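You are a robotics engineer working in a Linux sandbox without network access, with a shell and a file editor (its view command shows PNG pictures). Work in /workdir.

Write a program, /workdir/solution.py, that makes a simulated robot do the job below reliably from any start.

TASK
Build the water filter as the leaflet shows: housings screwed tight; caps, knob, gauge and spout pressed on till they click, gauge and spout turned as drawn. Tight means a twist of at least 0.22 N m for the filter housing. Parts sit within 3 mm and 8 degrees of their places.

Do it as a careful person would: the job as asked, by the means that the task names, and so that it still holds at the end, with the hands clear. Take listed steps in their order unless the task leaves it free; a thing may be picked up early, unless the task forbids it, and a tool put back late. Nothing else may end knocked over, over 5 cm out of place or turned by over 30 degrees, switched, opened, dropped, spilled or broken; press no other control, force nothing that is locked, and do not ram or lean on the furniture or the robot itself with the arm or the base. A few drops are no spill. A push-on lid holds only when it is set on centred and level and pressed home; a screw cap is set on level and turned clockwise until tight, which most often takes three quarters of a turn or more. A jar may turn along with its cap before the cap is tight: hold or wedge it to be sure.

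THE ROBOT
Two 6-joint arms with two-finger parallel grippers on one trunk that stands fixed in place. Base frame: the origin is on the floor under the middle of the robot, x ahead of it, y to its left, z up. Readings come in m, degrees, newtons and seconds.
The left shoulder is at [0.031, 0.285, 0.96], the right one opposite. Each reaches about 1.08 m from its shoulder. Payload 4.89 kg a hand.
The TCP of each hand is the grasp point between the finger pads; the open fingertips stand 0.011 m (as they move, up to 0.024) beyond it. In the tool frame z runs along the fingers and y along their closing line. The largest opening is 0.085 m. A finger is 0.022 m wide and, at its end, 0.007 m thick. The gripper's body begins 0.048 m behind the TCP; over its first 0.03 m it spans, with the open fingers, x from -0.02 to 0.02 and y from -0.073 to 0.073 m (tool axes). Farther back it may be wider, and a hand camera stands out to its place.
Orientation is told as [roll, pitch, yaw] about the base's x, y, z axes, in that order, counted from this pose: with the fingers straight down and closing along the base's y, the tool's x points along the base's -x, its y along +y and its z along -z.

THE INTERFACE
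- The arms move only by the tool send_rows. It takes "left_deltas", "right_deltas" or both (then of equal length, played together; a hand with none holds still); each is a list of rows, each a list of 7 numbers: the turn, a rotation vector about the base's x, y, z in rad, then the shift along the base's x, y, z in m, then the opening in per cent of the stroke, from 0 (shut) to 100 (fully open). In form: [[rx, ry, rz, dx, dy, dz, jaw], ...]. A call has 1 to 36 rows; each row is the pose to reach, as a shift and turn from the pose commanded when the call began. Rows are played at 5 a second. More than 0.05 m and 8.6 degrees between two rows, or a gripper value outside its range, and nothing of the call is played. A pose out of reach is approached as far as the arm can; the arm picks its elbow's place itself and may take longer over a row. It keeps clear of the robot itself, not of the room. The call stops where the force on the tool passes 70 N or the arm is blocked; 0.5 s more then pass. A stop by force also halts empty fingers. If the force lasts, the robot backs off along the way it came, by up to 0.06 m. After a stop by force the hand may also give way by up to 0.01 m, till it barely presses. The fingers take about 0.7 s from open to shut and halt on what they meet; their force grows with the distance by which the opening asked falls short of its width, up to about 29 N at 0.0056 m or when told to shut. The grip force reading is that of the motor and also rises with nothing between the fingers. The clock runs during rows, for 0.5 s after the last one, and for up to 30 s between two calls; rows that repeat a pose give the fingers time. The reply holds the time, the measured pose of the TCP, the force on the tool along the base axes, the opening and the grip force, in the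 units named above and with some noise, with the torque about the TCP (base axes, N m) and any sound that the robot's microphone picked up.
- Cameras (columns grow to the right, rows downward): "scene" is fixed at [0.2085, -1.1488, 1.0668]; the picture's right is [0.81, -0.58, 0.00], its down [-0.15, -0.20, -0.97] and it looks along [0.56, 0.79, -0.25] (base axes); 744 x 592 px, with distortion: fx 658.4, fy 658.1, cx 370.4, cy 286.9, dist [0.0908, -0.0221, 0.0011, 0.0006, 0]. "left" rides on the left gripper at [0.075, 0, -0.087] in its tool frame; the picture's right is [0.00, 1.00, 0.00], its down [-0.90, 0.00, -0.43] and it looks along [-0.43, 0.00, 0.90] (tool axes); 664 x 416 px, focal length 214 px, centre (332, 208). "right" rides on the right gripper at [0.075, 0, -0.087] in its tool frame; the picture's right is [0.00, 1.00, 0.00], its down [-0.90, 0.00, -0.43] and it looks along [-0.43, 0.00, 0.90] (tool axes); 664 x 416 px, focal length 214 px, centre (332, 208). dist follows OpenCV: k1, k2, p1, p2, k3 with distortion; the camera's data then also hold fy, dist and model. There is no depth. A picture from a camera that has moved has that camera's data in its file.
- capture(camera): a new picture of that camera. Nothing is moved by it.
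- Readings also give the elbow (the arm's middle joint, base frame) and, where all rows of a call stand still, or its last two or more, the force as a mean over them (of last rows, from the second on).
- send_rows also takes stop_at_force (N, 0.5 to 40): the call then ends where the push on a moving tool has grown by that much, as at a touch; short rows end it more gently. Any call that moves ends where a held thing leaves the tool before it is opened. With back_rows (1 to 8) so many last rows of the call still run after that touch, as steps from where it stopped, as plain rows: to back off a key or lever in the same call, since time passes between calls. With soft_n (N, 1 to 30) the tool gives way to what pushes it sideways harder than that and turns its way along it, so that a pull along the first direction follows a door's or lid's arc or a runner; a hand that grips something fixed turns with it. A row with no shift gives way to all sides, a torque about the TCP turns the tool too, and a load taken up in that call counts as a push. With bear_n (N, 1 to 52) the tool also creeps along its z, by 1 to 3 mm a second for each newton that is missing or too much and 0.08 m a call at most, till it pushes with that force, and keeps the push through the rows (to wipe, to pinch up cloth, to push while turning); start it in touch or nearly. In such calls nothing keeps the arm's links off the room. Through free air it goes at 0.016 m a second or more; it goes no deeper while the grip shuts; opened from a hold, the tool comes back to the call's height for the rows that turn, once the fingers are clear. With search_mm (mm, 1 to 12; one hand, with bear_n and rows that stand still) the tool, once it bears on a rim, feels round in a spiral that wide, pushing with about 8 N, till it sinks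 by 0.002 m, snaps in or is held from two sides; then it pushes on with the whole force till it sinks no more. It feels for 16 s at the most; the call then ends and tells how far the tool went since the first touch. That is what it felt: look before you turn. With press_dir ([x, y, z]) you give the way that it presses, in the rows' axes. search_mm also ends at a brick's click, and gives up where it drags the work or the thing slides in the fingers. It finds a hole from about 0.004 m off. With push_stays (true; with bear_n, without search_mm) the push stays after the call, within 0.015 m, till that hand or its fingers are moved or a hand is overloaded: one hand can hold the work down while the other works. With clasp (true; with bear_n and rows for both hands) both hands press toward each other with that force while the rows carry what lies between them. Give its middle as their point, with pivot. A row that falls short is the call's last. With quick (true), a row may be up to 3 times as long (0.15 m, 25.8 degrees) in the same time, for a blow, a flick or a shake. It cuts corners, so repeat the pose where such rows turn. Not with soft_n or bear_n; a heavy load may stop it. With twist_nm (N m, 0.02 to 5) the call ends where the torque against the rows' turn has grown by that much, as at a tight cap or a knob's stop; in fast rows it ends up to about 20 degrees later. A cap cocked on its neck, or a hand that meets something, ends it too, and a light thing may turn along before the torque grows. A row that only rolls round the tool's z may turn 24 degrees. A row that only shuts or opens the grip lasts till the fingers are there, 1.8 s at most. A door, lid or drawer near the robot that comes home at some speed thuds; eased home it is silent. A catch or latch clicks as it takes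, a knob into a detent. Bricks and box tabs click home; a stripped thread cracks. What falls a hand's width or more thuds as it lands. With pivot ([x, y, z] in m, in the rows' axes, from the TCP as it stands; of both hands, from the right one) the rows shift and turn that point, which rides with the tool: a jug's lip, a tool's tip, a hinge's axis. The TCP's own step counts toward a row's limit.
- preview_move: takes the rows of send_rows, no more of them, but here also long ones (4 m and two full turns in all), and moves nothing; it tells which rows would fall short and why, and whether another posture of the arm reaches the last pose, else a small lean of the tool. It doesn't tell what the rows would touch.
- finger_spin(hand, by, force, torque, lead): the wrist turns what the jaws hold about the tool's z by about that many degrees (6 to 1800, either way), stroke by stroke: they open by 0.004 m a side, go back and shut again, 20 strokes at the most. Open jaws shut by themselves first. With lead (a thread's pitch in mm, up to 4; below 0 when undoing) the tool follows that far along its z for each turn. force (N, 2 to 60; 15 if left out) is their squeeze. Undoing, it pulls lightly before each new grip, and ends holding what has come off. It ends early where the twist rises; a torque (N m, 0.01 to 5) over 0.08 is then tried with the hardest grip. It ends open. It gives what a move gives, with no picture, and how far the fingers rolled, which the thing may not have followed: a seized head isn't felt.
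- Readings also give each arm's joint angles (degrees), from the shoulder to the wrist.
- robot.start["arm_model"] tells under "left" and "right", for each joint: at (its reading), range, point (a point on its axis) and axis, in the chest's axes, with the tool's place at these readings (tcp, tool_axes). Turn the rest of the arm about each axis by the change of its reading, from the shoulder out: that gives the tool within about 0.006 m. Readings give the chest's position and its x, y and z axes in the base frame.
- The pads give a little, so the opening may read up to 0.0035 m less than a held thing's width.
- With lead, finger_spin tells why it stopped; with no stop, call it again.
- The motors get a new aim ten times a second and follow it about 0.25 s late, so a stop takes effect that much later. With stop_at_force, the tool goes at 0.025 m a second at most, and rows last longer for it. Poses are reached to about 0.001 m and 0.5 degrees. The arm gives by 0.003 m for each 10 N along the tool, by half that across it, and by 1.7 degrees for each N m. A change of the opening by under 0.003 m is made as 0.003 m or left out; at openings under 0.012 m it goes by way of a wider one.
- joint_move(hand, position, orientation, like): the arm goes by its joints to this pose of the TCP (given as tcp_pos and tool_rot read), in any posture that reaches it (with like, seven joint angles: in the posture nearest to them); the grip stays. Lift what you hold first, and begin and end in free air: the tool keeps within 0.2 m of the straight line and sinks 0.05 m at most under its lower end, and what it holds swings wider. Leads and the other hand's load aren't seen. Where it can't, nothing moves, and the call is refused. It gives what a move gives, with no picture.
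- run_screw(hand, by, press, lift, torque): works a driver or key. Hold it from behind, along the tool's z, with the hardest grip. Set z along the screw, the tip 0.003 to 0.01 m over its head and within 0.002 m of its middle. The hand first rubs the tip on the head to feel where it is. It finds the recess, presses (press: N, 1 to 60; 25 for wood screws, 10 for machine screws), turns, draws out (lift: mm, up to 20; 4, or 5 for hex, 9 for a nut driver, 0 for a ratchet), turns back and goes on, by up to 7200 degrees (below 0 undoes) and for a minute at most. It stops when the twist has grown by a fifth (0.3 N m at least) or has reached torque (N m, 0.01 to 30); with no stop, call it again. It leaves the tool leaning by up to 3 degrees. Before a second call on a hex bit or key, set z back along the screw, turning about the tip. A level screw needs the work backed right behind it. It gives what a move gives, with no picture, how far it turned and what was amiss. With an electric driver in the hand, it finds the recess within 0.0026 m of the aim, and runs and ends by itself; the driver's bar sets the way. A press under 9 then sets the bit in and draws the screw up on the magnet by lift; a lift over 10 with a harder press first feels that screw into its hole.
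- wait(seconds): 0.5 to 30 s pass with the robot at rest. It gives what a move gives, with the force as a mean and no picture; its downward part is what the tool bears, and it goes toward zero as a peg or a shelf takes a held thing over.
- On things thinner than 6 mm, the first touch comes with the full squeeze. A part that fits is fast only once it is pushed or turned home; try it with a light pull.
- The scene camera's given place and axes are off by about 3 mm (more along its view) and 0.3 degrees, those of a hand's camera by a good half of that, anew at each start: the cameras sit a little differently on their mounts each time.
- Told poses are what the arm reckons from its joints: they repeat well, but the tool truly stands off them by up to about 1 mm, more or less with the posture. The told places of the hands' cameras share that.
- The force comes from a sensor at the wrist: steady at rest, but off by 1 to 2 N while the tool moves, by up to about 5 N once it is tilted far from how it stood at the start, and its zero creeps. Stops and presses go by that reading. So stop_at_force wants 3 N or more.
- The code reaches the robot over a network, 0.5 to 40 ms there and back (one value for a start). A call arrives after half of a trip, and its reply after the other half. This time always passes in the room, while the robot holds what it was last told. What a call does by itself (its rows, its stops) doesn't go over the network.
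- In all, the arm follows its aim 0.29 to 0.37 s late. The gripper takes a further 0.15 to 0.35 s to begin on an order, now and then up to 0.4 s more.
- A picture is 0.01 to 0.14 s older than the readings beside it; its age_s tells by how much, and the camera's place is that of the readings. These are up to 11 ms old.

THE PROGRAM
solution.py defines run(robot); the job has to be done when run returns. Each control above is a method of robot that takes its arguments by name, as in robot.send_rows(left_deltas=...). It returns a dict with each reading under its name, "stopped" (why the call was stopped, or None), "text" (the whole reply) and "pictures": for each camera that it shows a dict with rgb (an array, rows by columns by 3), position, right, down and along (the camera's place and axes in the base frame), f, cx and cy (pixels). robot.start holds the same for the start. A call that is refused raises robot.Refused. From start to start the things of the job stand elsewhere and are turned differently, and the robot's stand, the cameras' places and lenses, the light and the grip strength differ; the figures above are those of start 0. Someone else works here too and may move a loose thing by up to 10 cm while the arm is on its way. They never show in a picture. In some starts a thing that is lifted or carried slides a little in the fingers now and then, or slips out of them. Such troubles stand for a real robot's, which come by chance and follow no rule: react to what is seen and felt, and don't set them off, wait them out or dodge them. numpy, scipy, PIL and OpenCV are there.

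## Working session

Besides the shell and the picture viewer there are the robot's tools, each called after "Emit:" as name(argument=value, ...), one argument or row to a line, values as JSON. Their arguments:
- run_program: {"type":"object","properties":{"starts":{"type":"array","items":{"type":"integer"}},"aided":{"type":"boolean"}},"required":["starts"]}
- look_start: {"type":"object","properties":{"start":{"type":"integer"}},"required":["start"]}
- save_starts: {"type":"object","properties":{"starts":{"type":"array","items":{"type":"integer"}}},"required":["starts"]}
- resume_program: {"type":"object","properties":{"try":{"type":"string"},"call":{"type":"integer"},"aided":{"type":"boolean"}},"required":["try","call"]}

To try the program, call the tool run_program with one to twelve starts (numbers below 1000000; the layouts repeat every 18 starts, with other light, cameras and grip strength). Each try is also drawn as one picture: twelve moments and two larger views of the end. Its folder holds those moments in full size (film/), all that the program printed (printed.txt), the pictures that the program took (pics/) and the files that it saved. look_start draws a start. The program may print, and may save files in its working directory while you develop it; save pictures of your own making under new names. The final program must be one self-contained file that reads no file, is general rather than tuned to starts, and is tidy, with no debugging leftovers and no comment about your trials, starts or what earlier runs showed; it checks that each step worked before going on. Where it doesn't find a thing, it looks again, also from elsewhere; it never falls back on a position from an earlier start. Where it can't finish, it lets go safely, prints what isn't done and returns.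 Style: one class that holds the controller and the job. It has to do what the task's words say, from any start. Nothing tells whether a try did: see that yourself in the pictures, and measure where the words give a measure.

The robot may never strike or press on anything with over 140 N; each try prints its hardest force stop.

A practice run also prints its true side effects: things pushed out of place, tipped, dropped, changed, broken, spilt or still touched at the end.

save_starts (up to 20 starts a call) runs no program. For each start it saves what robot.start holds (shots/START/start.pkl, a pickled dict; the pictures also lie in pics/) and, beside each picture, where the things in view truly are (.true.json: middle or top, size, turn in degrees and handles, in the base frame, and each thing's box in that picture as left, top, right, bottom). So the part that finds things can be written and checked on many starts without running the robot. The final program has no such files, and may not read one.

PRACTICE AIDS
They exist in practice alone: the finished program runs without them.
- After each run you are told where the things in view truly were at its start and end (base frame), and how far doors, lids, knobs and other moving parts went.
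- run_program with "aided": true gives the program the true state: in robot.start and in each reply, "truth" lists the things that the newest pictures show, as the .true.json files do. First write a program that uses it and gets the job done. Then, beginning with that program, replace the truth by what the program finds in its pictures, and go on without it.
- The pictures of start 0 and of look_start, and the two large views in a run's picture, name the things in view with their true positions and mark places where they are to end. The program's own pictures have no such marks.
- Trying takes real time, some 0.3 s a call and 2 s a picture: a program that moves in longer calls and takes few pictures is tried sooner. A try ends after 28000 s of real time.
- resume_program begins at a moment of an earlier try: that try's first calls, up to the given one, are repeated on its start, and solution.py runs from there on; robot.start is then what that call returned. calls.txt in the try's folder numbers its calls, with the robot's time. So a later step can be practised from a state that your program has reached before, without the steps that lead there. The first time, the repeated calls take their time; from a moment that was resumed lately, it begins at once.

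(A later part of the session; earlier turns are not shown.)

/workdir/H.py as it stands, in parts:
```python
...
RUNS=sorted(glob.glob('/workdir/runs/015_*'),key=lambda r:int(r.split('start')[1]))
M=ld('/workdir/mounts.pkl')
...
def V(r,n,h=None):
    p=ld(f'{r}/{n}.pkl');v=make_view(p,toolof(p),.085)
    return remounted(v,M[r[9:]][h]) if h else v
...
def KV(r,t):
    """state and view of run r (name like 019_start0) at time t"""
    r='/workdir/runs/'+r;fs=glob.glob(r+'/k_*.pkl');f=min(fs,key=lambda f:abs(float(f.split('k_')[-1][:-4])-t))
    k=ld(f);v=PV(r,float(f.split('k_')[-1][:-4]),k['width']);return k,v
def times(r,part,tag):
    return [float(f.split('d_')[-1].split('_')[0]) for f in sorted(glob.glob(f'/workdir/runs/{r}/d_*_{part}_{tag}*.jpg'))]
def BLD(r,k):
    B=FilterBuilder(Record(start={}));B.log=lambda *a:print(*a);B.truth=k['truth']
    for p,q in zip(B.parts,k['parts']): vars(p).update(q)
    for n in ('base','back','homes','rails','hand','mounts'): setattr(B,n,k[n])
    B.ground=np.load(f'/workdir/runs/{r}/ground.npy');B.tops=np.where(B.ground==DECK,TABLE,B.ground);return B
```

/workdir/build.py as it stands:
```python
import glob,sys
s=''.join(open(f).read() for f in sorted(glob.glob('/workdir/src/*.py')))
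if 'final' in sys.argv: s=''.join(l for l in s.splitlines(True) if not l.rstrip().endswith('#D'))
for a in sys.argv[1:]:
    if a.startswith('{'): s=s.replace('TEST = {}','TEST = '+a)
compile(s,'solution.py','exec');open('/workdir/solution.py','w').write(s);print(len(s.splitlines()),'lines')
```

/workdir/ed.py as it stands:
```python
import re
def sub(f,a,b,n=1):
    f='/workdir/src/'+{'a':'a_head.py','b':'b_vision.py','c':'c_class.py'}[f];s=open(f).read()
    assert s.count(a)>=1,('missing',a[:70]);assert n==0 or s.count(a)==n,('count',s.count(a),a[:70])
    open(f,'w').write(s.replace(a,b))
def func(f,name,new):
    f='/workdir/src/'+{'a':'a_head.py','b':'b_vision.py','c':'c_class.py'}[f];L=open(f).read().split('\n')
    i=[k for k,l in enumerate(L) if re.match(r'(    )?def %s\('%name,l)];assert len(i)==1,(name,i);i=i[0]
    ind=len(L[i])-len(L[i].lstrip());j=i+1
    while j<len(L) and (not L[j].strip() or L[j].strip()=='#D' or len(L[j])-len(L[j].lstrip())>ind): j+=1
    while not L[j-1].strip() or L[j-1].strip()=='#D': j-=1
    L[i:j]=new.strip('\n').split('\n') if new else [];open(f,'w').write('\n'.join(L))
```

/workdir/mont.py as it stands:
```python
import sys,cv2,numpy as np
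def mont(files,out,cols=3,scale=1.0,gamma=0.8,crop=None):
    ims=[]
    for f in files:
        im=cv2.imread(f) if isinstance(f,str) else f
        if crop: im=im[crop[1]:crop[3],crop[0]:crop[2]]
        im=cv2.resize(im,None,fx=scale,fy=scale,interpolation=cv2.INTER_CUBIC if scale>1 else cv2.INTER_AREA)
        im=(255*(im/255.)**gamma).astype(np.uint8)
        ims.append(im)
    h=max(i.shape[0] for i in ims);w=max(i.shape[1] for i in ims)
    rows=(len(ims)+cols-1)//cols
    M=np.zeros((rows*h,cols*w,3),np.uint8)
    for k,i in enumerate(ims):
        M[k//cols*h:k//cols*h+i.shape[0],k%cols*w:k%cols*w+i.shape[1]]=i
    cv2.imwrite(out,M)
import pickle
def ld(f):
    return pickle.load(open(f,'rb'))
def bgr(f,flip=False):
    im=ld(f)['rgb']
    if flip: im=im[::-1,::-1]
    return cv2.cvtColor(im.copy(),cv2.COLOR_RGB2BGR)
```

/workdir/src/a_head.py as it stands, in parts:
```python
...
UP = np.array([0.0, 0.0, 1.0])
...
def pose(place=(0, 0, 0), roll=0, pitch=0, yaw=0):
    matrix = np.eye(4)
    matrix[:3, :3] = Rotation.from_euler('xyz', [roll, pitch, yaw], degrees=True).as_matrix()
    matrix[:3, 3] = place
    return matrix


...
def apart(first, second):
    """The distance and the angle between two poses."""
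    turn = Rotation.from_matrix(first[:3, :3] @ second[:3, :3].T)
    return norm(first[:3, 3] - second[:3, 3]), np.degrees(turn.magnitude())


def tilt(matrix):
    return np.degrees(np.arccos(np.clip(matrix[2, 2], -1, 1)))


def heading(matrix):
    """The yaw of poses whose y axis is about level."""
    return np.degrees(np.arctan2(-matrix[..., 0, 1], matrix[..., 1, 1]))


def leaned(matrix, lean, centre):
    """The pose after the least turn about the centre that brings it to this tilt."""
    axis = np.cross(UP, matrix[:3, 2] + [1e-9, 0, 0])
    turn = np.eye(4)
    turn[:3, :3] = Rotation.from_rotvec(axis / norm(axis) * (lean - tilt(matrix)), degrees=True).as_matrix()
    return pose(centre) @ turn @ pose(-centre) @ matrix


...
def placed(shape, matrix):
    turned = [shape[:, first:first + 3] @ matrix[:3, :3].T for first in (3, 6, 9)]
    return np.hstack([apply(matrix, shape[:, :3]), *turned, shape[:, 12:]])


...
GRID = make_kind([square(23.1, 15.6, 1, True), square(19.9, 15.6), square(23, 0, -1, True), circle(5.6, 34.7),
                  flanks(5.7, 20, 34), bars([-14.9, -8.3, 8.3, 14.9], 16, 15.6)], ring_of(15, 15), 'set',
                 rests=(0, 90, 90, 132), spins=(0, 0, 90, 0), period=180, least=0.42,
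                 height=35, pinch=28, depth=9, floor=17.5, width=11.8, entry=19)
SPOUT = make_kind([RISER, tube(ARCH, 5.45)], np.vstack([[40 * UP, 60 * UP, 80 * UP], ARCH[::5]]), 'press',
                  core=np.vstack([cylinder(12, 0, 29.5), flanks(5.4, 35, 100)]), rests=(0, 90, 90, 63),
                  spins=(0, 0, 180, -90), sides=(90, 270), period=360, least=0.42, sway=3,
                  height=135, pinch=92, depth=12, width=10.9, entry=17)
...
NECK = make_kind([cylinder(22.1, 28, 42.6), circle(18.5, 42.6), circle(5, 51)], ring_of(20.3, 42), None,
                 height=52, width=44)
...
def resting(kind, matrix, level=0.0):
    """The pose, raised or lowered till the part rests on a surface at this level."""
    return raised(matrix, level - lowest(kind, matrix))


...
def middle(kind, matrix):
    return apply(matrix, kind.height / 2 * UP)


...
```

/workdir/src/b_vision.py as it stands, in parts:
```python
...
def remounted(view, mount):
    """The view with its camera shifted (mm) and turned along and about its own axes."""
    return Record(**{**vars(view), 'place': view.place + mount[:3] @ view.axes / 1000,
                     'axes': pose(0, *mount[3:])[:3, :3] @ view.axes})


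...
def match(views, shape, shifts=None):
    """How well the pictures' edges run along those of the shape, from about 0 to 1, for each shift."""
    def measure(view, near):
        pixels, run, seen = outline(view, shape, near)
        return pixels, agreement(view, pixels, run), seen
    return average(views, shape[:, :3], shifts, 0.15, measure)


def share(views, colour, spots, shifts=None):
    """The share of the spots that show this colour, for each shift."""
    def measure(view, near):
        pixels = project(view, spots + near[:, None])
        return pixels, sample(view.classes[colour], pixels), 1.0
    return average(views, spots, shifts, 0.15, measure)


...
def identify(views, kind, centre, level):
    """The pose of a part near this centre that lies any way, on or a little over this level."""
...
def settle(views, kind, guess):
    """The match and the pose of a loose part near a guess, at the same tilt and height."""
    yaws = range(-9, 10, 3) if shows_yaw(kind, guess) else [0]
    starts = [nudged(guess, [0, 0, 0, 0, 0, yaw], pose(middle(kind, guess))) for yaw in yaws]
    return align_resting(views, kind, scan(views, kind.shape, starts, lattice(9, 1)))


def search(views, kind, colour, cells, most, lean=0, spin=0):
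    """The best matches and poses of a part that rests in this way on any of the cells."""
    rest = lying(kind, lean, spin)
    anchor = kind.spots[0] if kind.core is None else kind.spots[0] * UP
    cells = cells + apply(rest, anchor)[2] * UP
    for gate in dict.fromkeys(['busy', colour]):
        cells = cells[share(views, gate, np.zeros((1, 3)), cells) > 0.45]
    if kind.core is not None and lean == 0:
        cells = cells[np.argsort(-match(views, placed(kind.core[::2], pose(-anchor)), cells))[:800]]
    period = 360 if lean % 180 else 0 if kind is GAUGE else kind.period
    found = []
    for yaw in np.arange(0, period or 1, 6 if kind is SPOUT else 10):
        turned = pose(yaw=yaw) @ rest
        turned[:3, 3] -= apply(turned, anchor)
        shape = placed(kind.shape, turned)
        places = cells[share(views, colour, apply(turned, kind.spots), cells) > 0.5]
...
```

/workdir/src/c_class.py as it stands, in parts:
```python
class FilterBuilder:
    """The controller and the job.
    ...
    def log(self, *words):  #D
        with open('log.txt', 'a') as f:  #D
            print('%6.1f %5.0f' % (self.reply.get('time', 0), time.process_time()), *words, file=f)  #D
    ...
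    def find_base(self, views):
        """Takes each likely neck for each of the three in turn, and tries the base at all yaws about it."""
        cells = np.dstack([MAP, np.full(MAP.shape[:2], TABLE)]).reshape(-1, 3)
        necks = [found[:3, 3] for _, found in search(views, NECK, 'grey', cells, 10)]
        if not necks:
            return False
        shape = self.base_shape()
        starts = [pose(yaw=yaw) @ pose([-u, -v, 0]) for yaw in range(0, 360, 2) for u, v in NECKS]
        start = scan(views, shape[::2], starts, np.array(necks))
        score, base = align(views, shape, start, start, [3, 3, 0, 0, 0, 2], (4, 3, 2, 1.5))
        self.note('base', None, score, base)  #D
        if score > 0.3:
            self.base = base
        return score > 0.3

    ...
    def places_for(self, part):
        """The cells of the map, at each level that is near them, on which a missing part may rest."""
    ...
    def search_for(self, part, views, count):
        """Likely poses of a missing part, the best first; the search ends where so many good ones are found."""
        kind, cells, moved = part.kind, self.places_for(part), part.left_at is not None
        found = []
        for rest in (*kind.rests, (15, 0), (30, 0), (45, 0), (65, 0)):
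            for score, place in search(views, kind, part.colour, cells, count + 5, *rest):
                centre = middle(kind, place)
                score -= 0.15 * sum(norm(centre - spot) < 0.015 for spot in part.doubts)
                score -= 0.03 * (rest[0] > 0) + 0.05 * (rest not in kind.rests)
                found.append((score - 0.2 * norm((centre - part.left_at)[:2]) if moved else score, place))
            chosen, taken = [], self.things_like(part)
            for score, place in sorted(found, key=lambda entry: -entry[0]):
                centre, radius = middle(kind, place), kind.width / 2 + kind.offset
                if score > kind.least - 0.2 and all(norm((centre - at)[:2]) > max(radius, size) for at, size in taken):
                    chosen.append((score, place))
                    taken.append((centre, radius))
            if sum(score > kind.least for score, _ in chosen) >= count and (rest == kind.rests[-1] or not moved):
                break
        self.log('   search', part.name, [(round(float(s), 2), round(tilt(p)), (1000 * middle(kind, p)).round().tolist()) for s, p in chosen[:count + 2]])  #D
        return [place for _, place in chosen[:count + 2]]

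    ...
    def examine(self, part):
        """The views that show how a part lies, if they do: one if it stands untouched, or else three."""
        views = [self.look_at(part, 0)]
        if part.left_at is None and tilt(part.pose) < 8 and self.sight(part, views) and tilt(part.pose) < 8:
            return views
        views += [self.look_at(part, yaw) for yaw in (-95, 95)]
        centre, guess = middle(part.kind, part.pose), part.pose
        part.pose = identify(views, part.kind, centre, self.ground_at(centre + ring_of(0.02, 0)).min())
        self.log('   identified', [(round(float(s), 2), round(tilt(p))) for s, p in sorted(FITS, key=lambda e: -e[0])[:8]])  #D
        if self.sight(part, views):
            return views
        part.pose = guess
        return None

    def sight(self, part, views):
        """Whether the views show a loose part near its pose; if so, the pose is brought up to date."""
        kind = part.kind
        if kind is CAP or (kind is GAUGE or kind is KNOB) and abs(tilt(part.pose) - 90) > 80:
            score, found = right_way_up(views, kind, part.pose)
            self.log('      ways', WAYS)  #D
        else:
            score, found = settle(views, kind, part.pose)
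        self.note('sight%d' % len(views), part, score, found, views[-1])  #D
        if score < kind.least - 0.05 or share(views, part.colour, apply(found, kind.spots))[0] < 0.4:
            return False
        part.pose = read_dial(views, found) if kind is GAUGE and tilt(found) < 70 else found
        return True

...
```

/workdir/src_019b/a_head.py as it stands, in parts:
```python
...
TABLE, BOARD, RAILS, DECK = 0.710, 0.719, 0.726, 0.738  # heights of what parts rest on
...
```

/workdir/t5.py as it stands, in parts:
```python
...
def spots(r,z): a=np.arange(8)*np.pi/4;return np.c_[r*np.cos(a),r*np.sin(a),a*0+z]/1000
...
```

```bash
cd /workdir && cat > t17.py <<'EOF'
from H import *
for r in RUNS:
    vs=[remounted(V(r,n),M[r[9:]][n[1]]) for n in ['sl%d'%k for k in range(4)]+['sr%d'%k for k in range(5)]]
    B=FilterBuilder(Record(start={}));B.log=lambda *a:None
    B.base,B.ground,P=ld(r+'/found_old.pkl');T=P[-1]@pose(yaw=-90)
    for p,Q in zip(B.parts[:-1],P): p.pose=Q
    p=B.parts[-1];cells=B.places_for(p);d=norm(cells-T[:3,3],axis=1);i=d.argmin()
    anchor=SPOUT.spots[0]*UP;c=cells+anchor;g=share(vs,'busy',np.zeros((1,3)),c)>.45
    m=match(vs,placed(SPOUT.core[::2],pose(-anchor)),c[g]);near=d[g]<.004
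    t0=time.time();f=search(vs,SPOUT,'busy',cells,6)
    print(r[-7:],len(cells),'d %.1f'%(1000*d[i]),g.sum(),'rank',(m>m[near].max()).sum(),'%.2f'%m[near].max(),[(round(float(s),2),round(1000*apart(F,T)[0]),round(apart(F,T)[1])) for s,F in f],'%.1fs'%(time.time()-t0))
EOF
python3 t17.py
```

```text
_start1 74000 d 1.1 32774 rank 0 0.39 [(0.52, 0, 0)] 2.0s
_start2 106874 d 0.3 53639 rank 0 0.38 [(0.57, 0, 0), (0.38, 633, 174)] 2.2s
_start3 85688 d 1.4 38613 rank 0 0.35 [] 2.1s
_start4 80706 d 1.5 37942 rank 0 0.36 [(0.57, 0, 0)] 2.1s
_start5 76320 d 0.2 35927 rank 0 0.42 [(0.48, 0, 0)] 2.2s
_start6 92132 d 1.5 43221 rank 0 0.44 [(0.58, 0, 1)] 2.2s
_start7 79659 d 1.2 35367 rank 0 0.38 [(0.53, 0, 1)] 2.0s
_start8 73117 d 1.6 29643 rank 0 0.34 [(0.54, 0, 1)] 2.1s
start15 81267 d 0.4 35371 rank 0 0.43 [(0.52, 0, 0)] 2.0s
start16 94443 d 0.3 43398 rank 0 0.42 [(0.52, 0, 6)] 2.0s
start17 75306 d 1.1 32758 rank 0 0.39 [(0.48, 0, 4)] 2.1s
start18 87285 d 1.2 41636 rank 0 0.35 [(0.45, 0, 5)] 2.1s
```

```bash
cd /workdir && python3 - <<'EOF'
from ed import *
sub('a',"rests=(0, 90, 90, 63),\n                  spins=(0, 0, 180, -90)","rests=(3, 90, 90, 63),\n                  spins=(-90, 0, 180, -90)")
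sub('b',"if kind.core is not None and lean == 0:","if kind.core is not None and lean < 8:")
sub('c',"0.03 * (rest[0] > 0)","0.03 * (rest != kind.rests[0])")
sub('c',"search(views, NECK, 'grey', cells, 10)","search(views, NECK, 'grey', cells, 10, 0, 0)")
sub('b',"most, lean=0, spin=0):","most, lean, spin):")
EOF
sed -i 's/cells,6)/cells,6,3,-90)/' t17.py; python3 t17.py
```

```text
_start1 74000 d 1.1 32774 rank 0 0.39 [(0.53, 1, 1)] 1.9s
_start2 106874 d 0.3 53639 rank 0 0.38 [(0.57, 1, 0)] 2.0s
_start3 85688 d 1.4 38613 rank 0 0.35 [(0.57, 1, 0)] 2.0s
_start4 80706 d 1.5 37942 rank 0 0.36 [(0.56, 1, 1)] 2.0s
_start5 76320 d 0.2 35927 rank 0 0.42 [(0.52, 1, 1)] 2.1s
_start6 92132 d 1.5 43221 rank 0 0.44 [(0.57, 1, 1)] 2.0s
_start7 79659 d 1.2 35367 rank 0 0.38 [(0.54, 1, 1)] 1.9s
_start8 73117 d 1.6 29643 rank 0 0.34 [(0.54, 1, 1)] 2.0s
start15 81267 d 0.4 35371 rank 0 0.43 [(0.51, 1, 1)] 1.9s
start16 94443 d 0.3 43398 rank 0 0.42 [(0.57, 1, 1)] 2.0s
start17 75306 d 1.1 32758 rank 0 0.39 [(0.51, 1, 1)] 2.1s
start18 87285 d 1.2 41636 rank 0 0.35 [(0.51, 2, 1)] 2.0s
```

```bash
cd /workdir && (python3 t8.py 0 > o1.txt 2>&1 & python3 t8.py 1 > o2.txt 2>&1; wait); grep -h "differs\|found\|Error" o1.txt o2.txt; (python3 dry.py 0 2 > o1.txt 2>&1 & python3 dry.py 1 2 > o2.txt 2>&1; wait); cut -c1-420 o1.txt o2.txt
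```

```text
     differs drip grid 8.3 12
   found drip grid 0.00 [ 762.1 -502.3  727.5] tilt 0.0 yaw 169.2 err [ 3.1 -2.3 -4.5] yaw -12 tilt 11
   found blue cap 0.00 [ 849.2 -594.5  718.6] tilt 0.0 yaw -0.0 err [-9.8 24.5 -0.5] yaw 12 tilt 0
_start1 855s 380 calls cpu 17: R0!5.0(4,5) R0!5.0(4,5) R0!5.0(4,5) L0 L0 L0 L0 L0 L0 L0/7 L0/7 R0/7 R5 R5 R5 R15!4.4(16,4) R5 R20!5.9(9,4) R0 R0
_start3 876s 398 calls cpu 17: R0!5.3(3,5) R0!5.3(3,5) R0!5.3(3,5) L0 L0 L0 L0 L0 L0 L0/7 L0/7 L5/7 R5 R5 R5 R15!4.4(15,4) R5 R20!5.8(9,4) R0 R0
_start5 862s 389 calls cpu 17: R0!5.0(4,5) R0!5.0(4,5) R0!5.0(4,5) L0 L0 L0 L0 L0 L0 L0/7 L0/7 L0/7 R5 R5 R5 R15!4.4(16,4) R5 R20!6.1(8,4) R0 R0
_start7 871s 390 calls cpu 18: L0!5.6(4,5) R0!5.1(4,5) R0!5.1(4,5) L0 L0 L0 L0 L0 L0 L0/7 L0/7 L0/7 R5 R5 R5 R15!4.4(16,4) R5 R20!6.1(9,4) R0 R0
start15 873s 383 calls cpu 16: R0!5.0(4,5) R0!5.0(4,5) R0!5.0(4,5) L0 L0 L10 L0 L0 R0 L0/7 L0/7 R0/7 R5 R5 R5 R15!4.4(15,4) R5 R20!5.9(9,4) R0 R0
start17 865s 391 calls cpu 18: R0!5.1(4,5) R0!5.1(4,5) R0!5.1(4,5) L0 L0 L0 L0 L0 L0 L0/7 L0/7 L0/7 R5 R5 R5 R15!4.4(16,4) R5 R20!6.0(9,4) R0 R0
_start2 902s 406 calls cpu 17: R10!7.4(3,2) R0!5.3(4,5) R0!5.0(4,5) L10 L15 L25 L10 L15!4.0(33,7) R5 L10/9 L20/9 L30/8 R5 R5 R5 R15!4.4(16,4) R5 R20!5.9(9,4) R0 R0
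_start4 856s 383 calls cpu 16: R0!5.3(3,5) R0!5.3(3,5) R0!5.3(3,5) L0 L0 L0 L0 L0 L0 L0/7 L0/7 L5/7 R5 R5 R5 R15!4.4(14,4) R5 R20!5.9(9,4) R0 R0
_start6 878s 388 calls cpu 17: R0!5.4(4,5) R0!5.0(4,5) R0!5.0(4,5) L0 L0 L5 L0 L0 R0 L0/7 L5/7 L10/8 R5 R5 R5 R15!4.4(16,4) R5 R20!5.8(10,4) R0 R0
_start8 853s 378 calls cpu 17: R0!5.1(4,5) R0!5.1(4,5) R0!5.1(4,5) L0 L0 L0 L0 L0 L0 L0/7 L0/7 L0/7 R5 R5 R5 R15!4.5(16,4) R5 R20!6.1(9,4) R0 R0
start16 902s 401 calls cpu 17: R0!5.1(4,5) R0!5.0(4,5) R0!5.0(4,5) L0 L5 L15 L0 L5 R0 L0/7 L10/8 L20/8 R5 R5 R5 R15!4.4(16,4) R5 R20!5.8(10,4) R0 R0
start18 876s 390 calls cpu 17: R0!5.4(2,5) R0!5.4(2,5) R0!5.4(2,5) L0 L0 L5 L0 L0 R0 L0/7 L0/7 L10/8 R5 R5 R5 R15!4.4(13,4) R5 R20!5.6(10,4) R0 R0
```

```bash
cd /workdir && grep -h "sight1" runs/019_*/log.txt | grep -v "tilt 0.0" | cut -c1-140 | head -30; python3 - <<'EOF'
import glob,re,collections,numpy as np
D=collections.defaultdict(list)
for f in glob.glob('runs/019_*/log.txt'):
    name=None;first=False
    for l in open(f):
        if '==' in l: name=l.split('==')[1].strip(' 123\n');first=True
        if 'sight1' in l and first: D[name].append(float(l.split()[3]));first=False
for k,v in D.items(): print(k,np.sort(v)[[0,1,2,3,len(v)//2,-1]])
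EOF
python3 - <<'EOF'
import json,glob
for s in range(18):
    fs=glob.glob(f'/workdir/shots/{s}/pics/*.true.json');seen={}
    for f in fs:
        d=json.load(open(f))
        for t in (d if isinstance(d,list) else d.get('things',d.get('truth',[]))):
            if t.get('tilt',0)>2: seen[t['name']]=t['tilt']
    print(s,len(fs),seen)
EOF
```

```text
1177.7    47    sight1 0.54 [ 810.3 -319.5  786. ] tilt 2.7 yaw -85.8 
1104.0    47    sight1 0.49 [ 751.6 -385.   786. ] tilt 3.3 yaw -90.2 
1190.6    43    sight1 0.50 [ 802.2 -386.1  786. ] tilt 3.0 yaw -90.4 
1205.5    47    sight1 0.56 [ 851.5 -336.6  786. ] tilt 2.9 yaw -90.5 
1266.5    49    sight1 0.15 [ 846.3 -327.1  777. ] tilt 1.8 yaw -99.5 
1619.7   818    sight1 0.23 [ 733.7 -131.4  805. ] tilt 0.2 yaw -8.5 
 917.0    33    sight1 0.67 [ 679.3 -659.1  718.6] tilt 180.0 yaw -0.0 err [ 0.3 -0.1  0.6] yaw 31 tilt 180
 969.7    52    sight1 0.54 [ 611.6 -149.5  721.8] tilt 94.5 yaw 103.6 err [-0.4  0.5  0.8] yaw -180 tilt 87
1209.1    70    sight1 0.54 [ 752.8 -385.4  786. ] tilt 2.8 yaw -90.3 
1090.5    64    sight1 0.72 [ 847.1 -593.7  718.6] tilt 180.0 yaw -0.0 
1137.3    80    sight1 0.52 [ 798.5 -533.7  721.7] tilt 92.9 yaw 90.8 
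1161.8    93    sight1 0.29 [ 801.5 -533.4  720.9] tilt 90.0 yaw 92.4 
1715.0   121    sight1 0.53 [ 852.2 -335.3  786. ] tilt 2.9 yaw -90.6 
1778.7   122    sight1 0.39 [ 864.4 -249.3  805. ] tilt 0.6 yaw -177.4 
1810.3   125    sight1 0.24 [ 837.5 -381.4  778. ] tilt 13.9 yaw -177.5 
1885.3   257    sight1 0.65 [ 800.2 -383.2  765.8] tilt 55.4 yaw -179.3 
1916.9   262    sight1 0.24 [ 836.9 -379.6  778.1] tilt 13.3 yaw -174.9 
2058.5   525    sight1 0.21 [ 585.3 -723.5  777.9] tilt 11.4 yaw -95.8 
2200.0   789    sight1 0.29 [758.4 -79.4 805.8] tilt 14.8 yaw 61.9 
1060.5    41    sight1 0.51 [ 758.8 -499.9  733.4] tilt 10.8 yaw 168.0 err [-0.2  0.1  1.4] yaw -12 tilt 11
1086.5    42    sight1 0.52 [ 774.  -242.6  786. ] tilt 2.9 yaw -90.8 
 383.1    27    sight1 0.16 [905.2 350.4 765.2] tilt 12.9 yaw -0.2 
1257.1    63    sight1 0.55 [ 903.1 -335.1  786. ] tilt 3.0 yaw -90.3 
1079.1    42    sight1 0.52 [ 810.7 -284.8  786. ] tilt 3.0 yaw -92.3 
1080.1    42    sight1 0.54 [ 752.4 -334.9  786. ] tilt 3.1 yaw -90.4 
1502.9   213    sight1 0.58 [641.  543.6 732.7] tilt 103.3 yaw 99.4 
seal [0.63 0.66 0.66 0.66 0.73 0.78]
sediment cartridge [0.58 0.63 0.64 0.65 0.68 0.74]
carbon cartridge [0.62 0.65 0.65 0.69 0.7  0.74]
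mineral cartridge [0.67 0.68 0.71 0.72 0.72 0.75]
centring ring [0.06 0.69 0.7  0.7  0.75 0.78]
housing [0.06 0.16 0.48 0.53 0.64 0.71]
white cap [0.54 0.55 0.55 0.56 0.57 0.64]
black cap [0.54 0.57 0.59 0.61 0.63 0.68]
blue cap [0.29 0.5  0.51 0.52 0.66 0.72]
gauge [0.59 0.6  0.61 0.62 0.64 0.7 ]
knob [0.1  0.13 0.56 0.58 0.62 0.66]
drip tray [0.68 0.68 0.69 0.69 0.72 0.75]
drip grid [0.35 0.44 0.46 0.46 0.51 0.56]
spout [0.15 0.24 0.24 0.39 0.52 0.56]
0 3 {}
1 3 {}
2 3 {}
3 3 {}
4 3 {}
5 3 {}
6 3 {}
7 3 {}
8 3 {}
9 3 {}
10 3 {}
11 3 {}
12 3 {}
13 3 {}
14 3 {}
15 3 {'drain cap': 180}
16 3 {}
17 3 {'drip grid': 11}
```

```bash
cd /workdir && python3 - <<'EOF'
from ed import *
sub('c',"        if part.left_at is None and tilt(part.pose) < 8 and self.sight(part, views) and tilt(part.pose) < 8:\n            return views\n",
"        if part.left_at is None and self.sight(part, views, margin=0.05) and tilt(part.pose) < 8:\n            return views\n")
sub('c',"    def sight(self, part, views):","    def sight(self, part, views, margin=-0.05):")
sub('c',"score < kind.least - 0.05 or share","score < kind.least + margin or share")
EOF
cat > t18.py <<'EOF'
from H import *
r='019_start17';t=times(r,'dripgrid','sight1')[0];k,v=KV(r,t);B=BLD(r,k);p=B.parts[-2]
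print(tilt(p.pose),p.pose[:3,3])
for lv in (TABLE,BOARD):
    P=resting(GRID,leaned(p.pose,0,middle(GRID,p.pose)),lv);print(settle([v],GRID,P)[0])
v2=KV(r,times(r,'dripgrid','sight2')[0])[1]
P=identify([v,v2],GRID,middle(GRID,p.pose),TABLE);print(tilt(P),heading(P),middle(GRID,P),settle([v,v2],GRID,P)[0])
EOF
python3 t18.py; python3 build.py "{'drop':0.5,'offset':['grid','spout','gauge'],'only':['cap','gauge','knob','drip','spout'],'seed':1}"
```

```text
1620 linesTraceback (most recent call last):
  File "/workdir/t18.py", line 2, in <module>
    r='019_start17';t=times(r,'dripgrid','sight1')[0];k,v=KV(r,t);B=BLD(r,k);p=B.parts[-2]
                      ~~~~~^^^^^^^^^^^^^^^^^^^^^^^
  File "/workdir/H.py", line 43, in times
    return [float(f.split('d_')[-1].split('_')[0]) for f in sorted(glob.glob(f'/workdir/runs/{r}/d_*_{part}_{tag}*.jpg'))]
            ~~~~~^^^^^^^^^^^^^^^^^^^^^^^^^^^^^^^^^
ValueError: could not convert string to float: 'sight1.jpg'
```

```bash
cd /workdir && sed -i "s#float(f.split('d_')\[-1\].split('_')\[0\])#float(f.split('/d_')[-1].split('_')[0])#" H.py && python3 t18.py
```

```text
11.814473439384496 [ 0.76 -0.5   0.72]
0.3449431339583074
0.4314121687079806
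10.930121616462607 -12.379393414524868 [ 0.76 -0.5   0.73] 0.5553644233851917
```

Emit:
run_program(
  starts=[4,6],
  aided=true,
)

```text
start 4: the program ran to its end; ended at 446 s after 263 calls; force stops 0; side effects: none; picture: runs/020_start4/film.png
truly, at the start (base frame, m): water filter base middle [0.73, -0.102, 0.736], turned -90.0 degrees; seal ring middle [0.621, -0.519, 0.728], turned -3.0 degrees; sediment cartridge middle [0.668, 0.24, 0.764], turned -180.0 degrees; centring ring middle [0.6, 0.326, 0.724], turned 180.0 degrees; seal ring middle [0.625, -0.433, 0.728], turned -3.0 degrees; carbon cartridge middle [0.668, 0.154, 0.764], turned -180.0 degrees; centring ring middle [0.6, 0.24, 0.724], turned 180.0 degrees; seal ring middle [0.629, -0.347, 0.728], turned -3.0 degrees; mineral cartridge middle [0.668, 0.326, 0.764], turned 180.0 degrees; centring ring middle [0.6, 0.154, 0.724], turned 180.0 degrees; drip tray middle [0.768, -0.45, 0.73], turned -3.0 degrees; drip grid middle [0.697, -0.564, 0.736], turned 78.0 degrees; filter housing middle [0.748, 0.326, 0.771], turned 180.0 degrees; drain cap middle [0.697, -0.442, 0.727], turned -3.0 degrees; filter housing middle [0.748, 0.24, 0.771], turned 180.0 degrees; drain cap middle [0.709, -0.668, 0.719], turned 40.0 degrees
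truly, at the end (base frame, m): water filter base middle [0.73, -0.102, 0.736], turned -90.0 degrees; seal ring middle [0.621, -0.519, 0.728], turned -3.0 degrees; sediment cartridge middle [0.668, 0.24, 0.764], turned -180.0 degrees; centring ring middle [0.6, 0.326, 0.724], turned 180.0 degrees; seal ring middle [0.625, -0.433, 0.728], turned -3.0 degrees; carbon cartridge middle [0.668, 0.154, 0.764], turned -180.0 degrees; centring ring middle [0.6, 0.24, 0.724], turned 180.0 degrees; seal ring middle [0.629, -0.347, 0.728], turned -3.0 degrees; mineral cartridge middle [0.668, 0.326, 0.764], turned 180.0 degrees; centring ring middle [0.6, 0.154, 0.724], turned 180.0 degrees; drip tray middle [0.7, -0.236, 0.749], turned -90.0 degrees; drip grid middle [0.7, -0.236, 0.759], turned 92.0 degrees; filter housing middle [0.748, 0.326, 0.771], turned 180.0 degrees; drain cap middle [0.689, 0.039, 0.747], turned -53.0 degrees; filter housing middle [0.748, 0.24, 0.771], turned 180.0 degrees; drain cap middle [0.689, -0.043, 0.747], turned 35.0 degrees
black cap: it does not go home.
Not done: seal 1, seal 2, seal 3, sediment cartridge, carbon cartridge, mineral cartridge, centring ring 1, centring ring 2, centring ring 3, housing 1, housing 2, housing 3.

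start 6: the program ran to its end; ended at 548 s after 299 calls; force stops 0; side effects: none; picture: runs/020_start6/film.png
truly, at the start (base frame, m): water filter base middle [0.798, -0.061, 0.736], turned -93.0 degrees; seal ring middle [0.708, -0.476, 0.728], turned 0.0 degrees; sediment cartridge middle [0.763, 0.289, 0.764], turned -176.0 degrees; centring ring middle [0.689, 0.37, 0.724], turned -176.0 degrees; seal ring middle [0.708, -0.39, 0.728], turned 0.0 degrees; carbon cartridge middle [0.769, 0.203, 0.764], turned -176.0 degrees; centring ring middle [0.695, 0.284, 0.724], turned -176.0 degrees; seal ring middle [0.708, -0.304, 0.728], turned 0.0 degrees; mineral cartridge middle [0.757, 0.375, 0.764], turned -176.0 degrees; centring ring middle [0.701, 0.199, 0.724], turned -176.0 degrees; drip tray middle [0.852, -0.4, 0.73], turned 0.0 degrees; drip grid middle [0.812, -0.604, 0.727], turned -154.0 degrees; filter housing middle [0.837, 0.38, 0.771], turned -176.0 degrees; drain cap middle [0.78, -0.395, 0.727], turned 0.0 degrees; filter housing middle [0.843, 0.294, 0.771], turned -176.0 degrees; drain cap middle [0.875, -0.574, 0.719], turned -84.0 degrees
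truly, at the end (base frame, m): water filter base middle [0.799, -0.063, 0.736], turned -93.0 degrees; seal ring middle [0.708, -0.476, 0.728], turned 0.0 degrees; sediment cartridge middle [0.763, 0.289, 0.764], turned -176.0 degrees; centring ring middle [0.689, 0.37, 0.724], turned -176.0 degrees; seal ring middle [0.708, -0.39, 0.728], turned 0.0 degrees; carbon cartridge middle [0.769, 0.203, 0.764], turned -176.0 degrees; centring ring middle [0.695, 0.284, 0.724], turned -176.0 degrees; seal ring middle [0.708, -0.304, 0.728], turned 0.0 degrees; mineral cartridge middle [0.757, 0.375, 0.764], turned -176.0 degrees; centring ring middle [0.701, 0.199, 0.724], turned -176.0 degrees; drip tray middle [0.764, -0.197, 0.749], turned -92.0 degrees; drip grid middle [0.763, -0.198, 0.759], turned -92.0 degrees; filter housing middle [0.837, 0.38, 0.771], turned -176.0 degrees; drain cap middle [0.763, 0.078, 0.747], turned -62.0 degrees; filter housing middle [0.843, 0.294, 0.771], turned -176.0 degrees; drain cap middle [0.759, -0.004, 0.747], turned -84.0 degrees
gauge: it does not go home.
Not done: seal 1, seal 2, seal 3, sediment cartridge, carbon cartridge, mineral cartridge, centring ring 1, centring ring 2, centring ring 3, housing 1, housing 2, housing 3.
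```

```bash
cd /workdir && grep -A200 "== black cap" runs/020_start4/log.txt | grep -v "in hand\|ways\|base edges" | cut -c1-150 | sed -n '1,45p'; echo ......; grep -A200 "== drip grid" runs/020_start4/log.txt | grep -v "in hand\|ways\|base edges" | cut -c1-150
```

```text
  99.8    16 == black cap
 106.7    17    sight1 0.64 [ 709.3 -667.1  718.6] tilt 0.0 yaw -0.0 err [ 0.3  0.9 -0.5] yaw 40 tilt 0
 106.7    17    plan right cost 0.8 lean 0 yaw -0 -> -0 [ 0.   0.  27.9] gaps 38 9
 108.8    17    sight2 0.72 [ 709.3 -667.   718.6] tilt 0.0 yaw -0.0 err [ 0.3  1.  -0.5] yaw 40 tilt 0
 113.9    17    width 0.0218 [-0.1 -0.2  1. ]
 122.8    17    slid: 0.47 against 0.38
 122.8    17    held 0.47 [697.6 -42.3 759.2] tilt 0.8 yaw 0.0 err [ 8.6  0.7 -9.8] yaw 39 tilt 0
 122.8    17    base [-0.1  0.3] 0.58 [ 731.  -100.5  736. ] tilt 0.0 yaw -90.4 err [1.  1.5 0. ] yaw -90 tilt 0
 124.3    17    held 0.46 [689.  -42.2 769.3] tilt 0.7 yaw -0.6 err [ 8.   0.8 -9.7] yaw 39 tilt 1
 124.3    17    base [-0.2 -0.2] 0.58 [ 730.8 -100.7  736. ] tilt 0.0 yaw -90.4 err [0.8 1.3 0. ] yaw -90 tilt 0
 127.6    17    * None stopped in row 8 (right hand): the force on the tool changed by as muc
 127.6    17    lowered: short 1.5 [-0.4 -0.3  1.3]
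 129.8    17    pressed 18 short -0.6 [-3.1 -0.8 17.9] False
 132.1    17    pressed 26 short -5.0 [-2.9 -3.5 23.7] False
 136.7    17    held 0.47 [690.1 -42.7 768.9] tilt 0.5 yaw -0.6 err [  8.1   0.3 -11.1] yaw 37 tilt 23
 136.7    18    base [-0.   0.2] 0.57 [ 730.8 -100.5  736. ] tilt 0.0 yaw -90.3 err [0.8 1.5 0. ] yaw -90 tilt 0
 140.3    18    lowered: short -3.5 [-0.6 -0.7  3. ]
 142.5    18    pressed 18 short -4.1 [-0.3 -1.8 16.7] False
 147.1    18    held 0.49 [690.3 -42.5 769.5] tilt 1.0 yaw -0.6 err [  9.3   0.5 -11.5] yaw 37 tilt 23
 147.1    18    base [-0.  0.] 0.59 [ 730.8 -100.5  736. ] tilt 0.0 yaw -90.3 err [0.8 1.5 0. ] yaw -90 tilt 0
 150.8    18    lowered: short -3.2 [-0.1 -0.2  1.8]
 153.0    18    pressed 18 short -3.7 [-2.4 -2.6 17.4] False
 155.2    18    pressed 26 short -6.6 [ 1.3 -2.5 22.2] False
 158.8    18 SETBACK it does not go home
 158.8    18 == black cap
 168.2    20    held 0.44 [ 709.7 -667.1  735.1] tilt 0.5 yaw 0.0 err [  9.7   0.9 -12.9] yaw 40 tilt 33
 172.8    20    * None stopped in row 14 (right hand): the force on the tool changed by as mu
 186.5    20    base [ 0.5 -0.2] 0.67 [ 731.3 -100.7  736. ] tilt 0.0 yaw -90.3 err [1.3 1.3 0. ] yaw -90 tilt 0
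 204.8    22    identified [(0.64, 0), (0.59, 3), (0.58, 3), (0.57, 180), (0.53, 177), (0.5, 173), (0.44, 166), (0.44, 17)]
 204.8    22    sight3 0.74 [ 706.1 -666.2  718.6] tilt 0.0 yaw 0.0 err [ 1.1  0.8 -0.4] yaw 35 tilt 0
 204.8    22    plan right cost 0.8 lean 0 yaw 0 -> -0 [ 0.   0.  27.9] gaps 37 9
 211.3    22    sight4 0.75 [ 706.1 -666.1  718.6] tilt 0.0 yaw 0.0 err [ 1.1  0.9 -0.4] yaw 35 tilt 0
 216.2    22    width 0.0218 [-0.4 -0.5  1. ]
 225.1    23    held 0.35 [689.3 -42.  768.3] tilt 0.4 yaw -0.6 err [0.3 0.  0.3] yaw 34 tilt 0
 225.1    23    base [-0.1  0.2] 0.58 [ 731.2 -100.5  736. ] tilt 0.0 yaw -90.3 err [1.2 1.5 0. ] yaw -90 tilt 0
 228.1    23    * None stopped in row 6 (right hand): the force on the tool changed by as muc
 228.1    23    lowered: short 9.1 [-0.3 -1.5  1.3]
 230.5    23    * snap stopped in row 8 (right hand): it sank and bears again, or is held fro
 230.5    23    searched: short -0.1 [-0.4 -0.7  0.1]
 233.4    23    confirm 0.64 [689.4 -42.5 746.2] tilt 1.7 yaw -90.3 err [ 0.4  0.5 -0.8] yaw 35 tilt 0
 233.4    23       seat off [ 0.3 -0.3 -0.3] askew 0.0
 233.4    23 == blue cap
 238.8    23    sight1 0.69 [ 637.3 -672.9  718.6] tilt 0.0 yaw -0.0 
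 238.8    23    plan right cost 0.8 lean 0 yaw -0 -> -0 [ 0.   0.  27.9] gaps 52 9
 240.9    23    sight2 0.76 [ 637.2 -672.9  718.6] tilt 0.0 yaw -0.0 
......
 363.7    28 == drip grid
 366.9    28    sight1 0.53 [ 698.2 -563.5  736.5] tilt 0.0 yaw 77.5 err [1.2 0.5 0.5] yaw 78 tilt 0
 366.9    28    plan right cost 1.5 lean 0 yaw -12 -> -0 [ 0.   0.  43.6] gaps 44 7
 368.6    28    sight2 0.61 [ 698.2 -563.4  736.5] tilt 0.0 yaw 77.4 err [1.2 0.6 0.5] yaw 78 tilt 0
 373.9    28    width 0.0122 [-0.2 -0.1  0.8]
 379.6    28    held 0.43 [ 700.2 -236.2  790. ] tilt 1.1 yaw 89.4 err [0.2 0.8 1. ] yaw 90 tilt 0
 379.6    28    base [0.3 0.5] 0.65 [ 730.7 -100.7  736. ] tilt 0.0 yaw -90.3 err [0.7 1.3 0. ] yaw -90 tilt 0
 380.9    28 MISAIM -0.79 0.61
 385.1    28    * None stopped in row 13 (right hand): the force on the tool changed by as mu
 385.1    28    tapped: short 19.2 [ 0.2  0.  -0.1] [-0.01  0.01  0.  ]
 389.2    28    * None stopped in row 7 (right hand): the force on the tool changed by as muc
 389.2    28    tapped: short 18.7 [ 0.  -0.1  0.2] [ 0.01 -0.02 -0.02]
 393.4    28    * None stopped in row 8 (right hand): the force on the tool changed by as muc
 393.4    28    tapped: short 18.6 [ 0.4 -0.4  1.2] [ 0.04  0.01 -0.03]
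 397.6    28    * None stopped in row 8 (right hand): the force on the tool changed by as muc
 397.6    28    tapped: short 18.7 [ 0.7 -0.3  0.3] [0.04 0.06 0.  ]
 403.6    28    * None stopped in row 17 (right hand): the force on the tool changed by as mu
 403.6    28    tapped: short 1.4 [0.5 0.5 0.9] [-0.07  0.05  0.01]
 406.2    29    confirm 0.57 [ 701.  -235.3  759.1] tilt 0.5 yaw -88.0 err [1.  0.7 0.1] yaw 92 tilt 0
 406.2    29       seat off [-0.3  0.2  0.1] askew 2.3
 406.2    29 == spout
 408.4    29    sight1 0.53 [ 774.6 -335.   787. ] tilt 3.0 yaw 177.5 
 408.4    29    plan right cost 1.0 lean 0 yaw 87 -> -0 [  0.    0.  104.6] gaps 1000 1000
 412.9    29    sight2 0.56 [ 774.8 -335.   787. ] tilt 3.2 yaw 177.3 
 420.3    29    width 0.0109 [-0.4 -0.7  0.5]
 428.8    29    held 0.15 [ 775.9 -236.2  834.9] tilt 0.7 yaw 112.2 
 428.8    29    base [-0.1 -0.2] 0.63 [ 730.6 -100.9  736. ] tilt 0.0 yaw -90.3 err [0.6 1.1 0. ] yaw -90 tilt 0
 430.1    29 MISAIM 0.96 0.27
 433.6    29    * None stopped in row 10 (right hand): the force on the tool changed by as mu
 433.6    29    lowered: short 1.3 [-0.6 -0.9  0.9]
 435.9    29    * snap None
 435.9    29    pressed 18 short 0.3 [-7.6 -3.4 19.2] True
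 437.9    29    held 0.16 [ 777.4 -236.9  805.3] tilt 1.0 yaw 98.0 
 437.9    29    askew -0.1
 441.9    30    confirm 0.40 [ 774.7 -236.2  805.4] tilt 0.2 yaw 89.7 
 441.9    30       seat off [-0.3  1.1 -0.1] askew 0.0
 445.7    30 END ['seal 1', 'seal 2', 'seal 3', 'sediment cartridge', 'carbon cartridge', 'mineral cartridge', 'centring ring 1', 'centring ring 2', '
```

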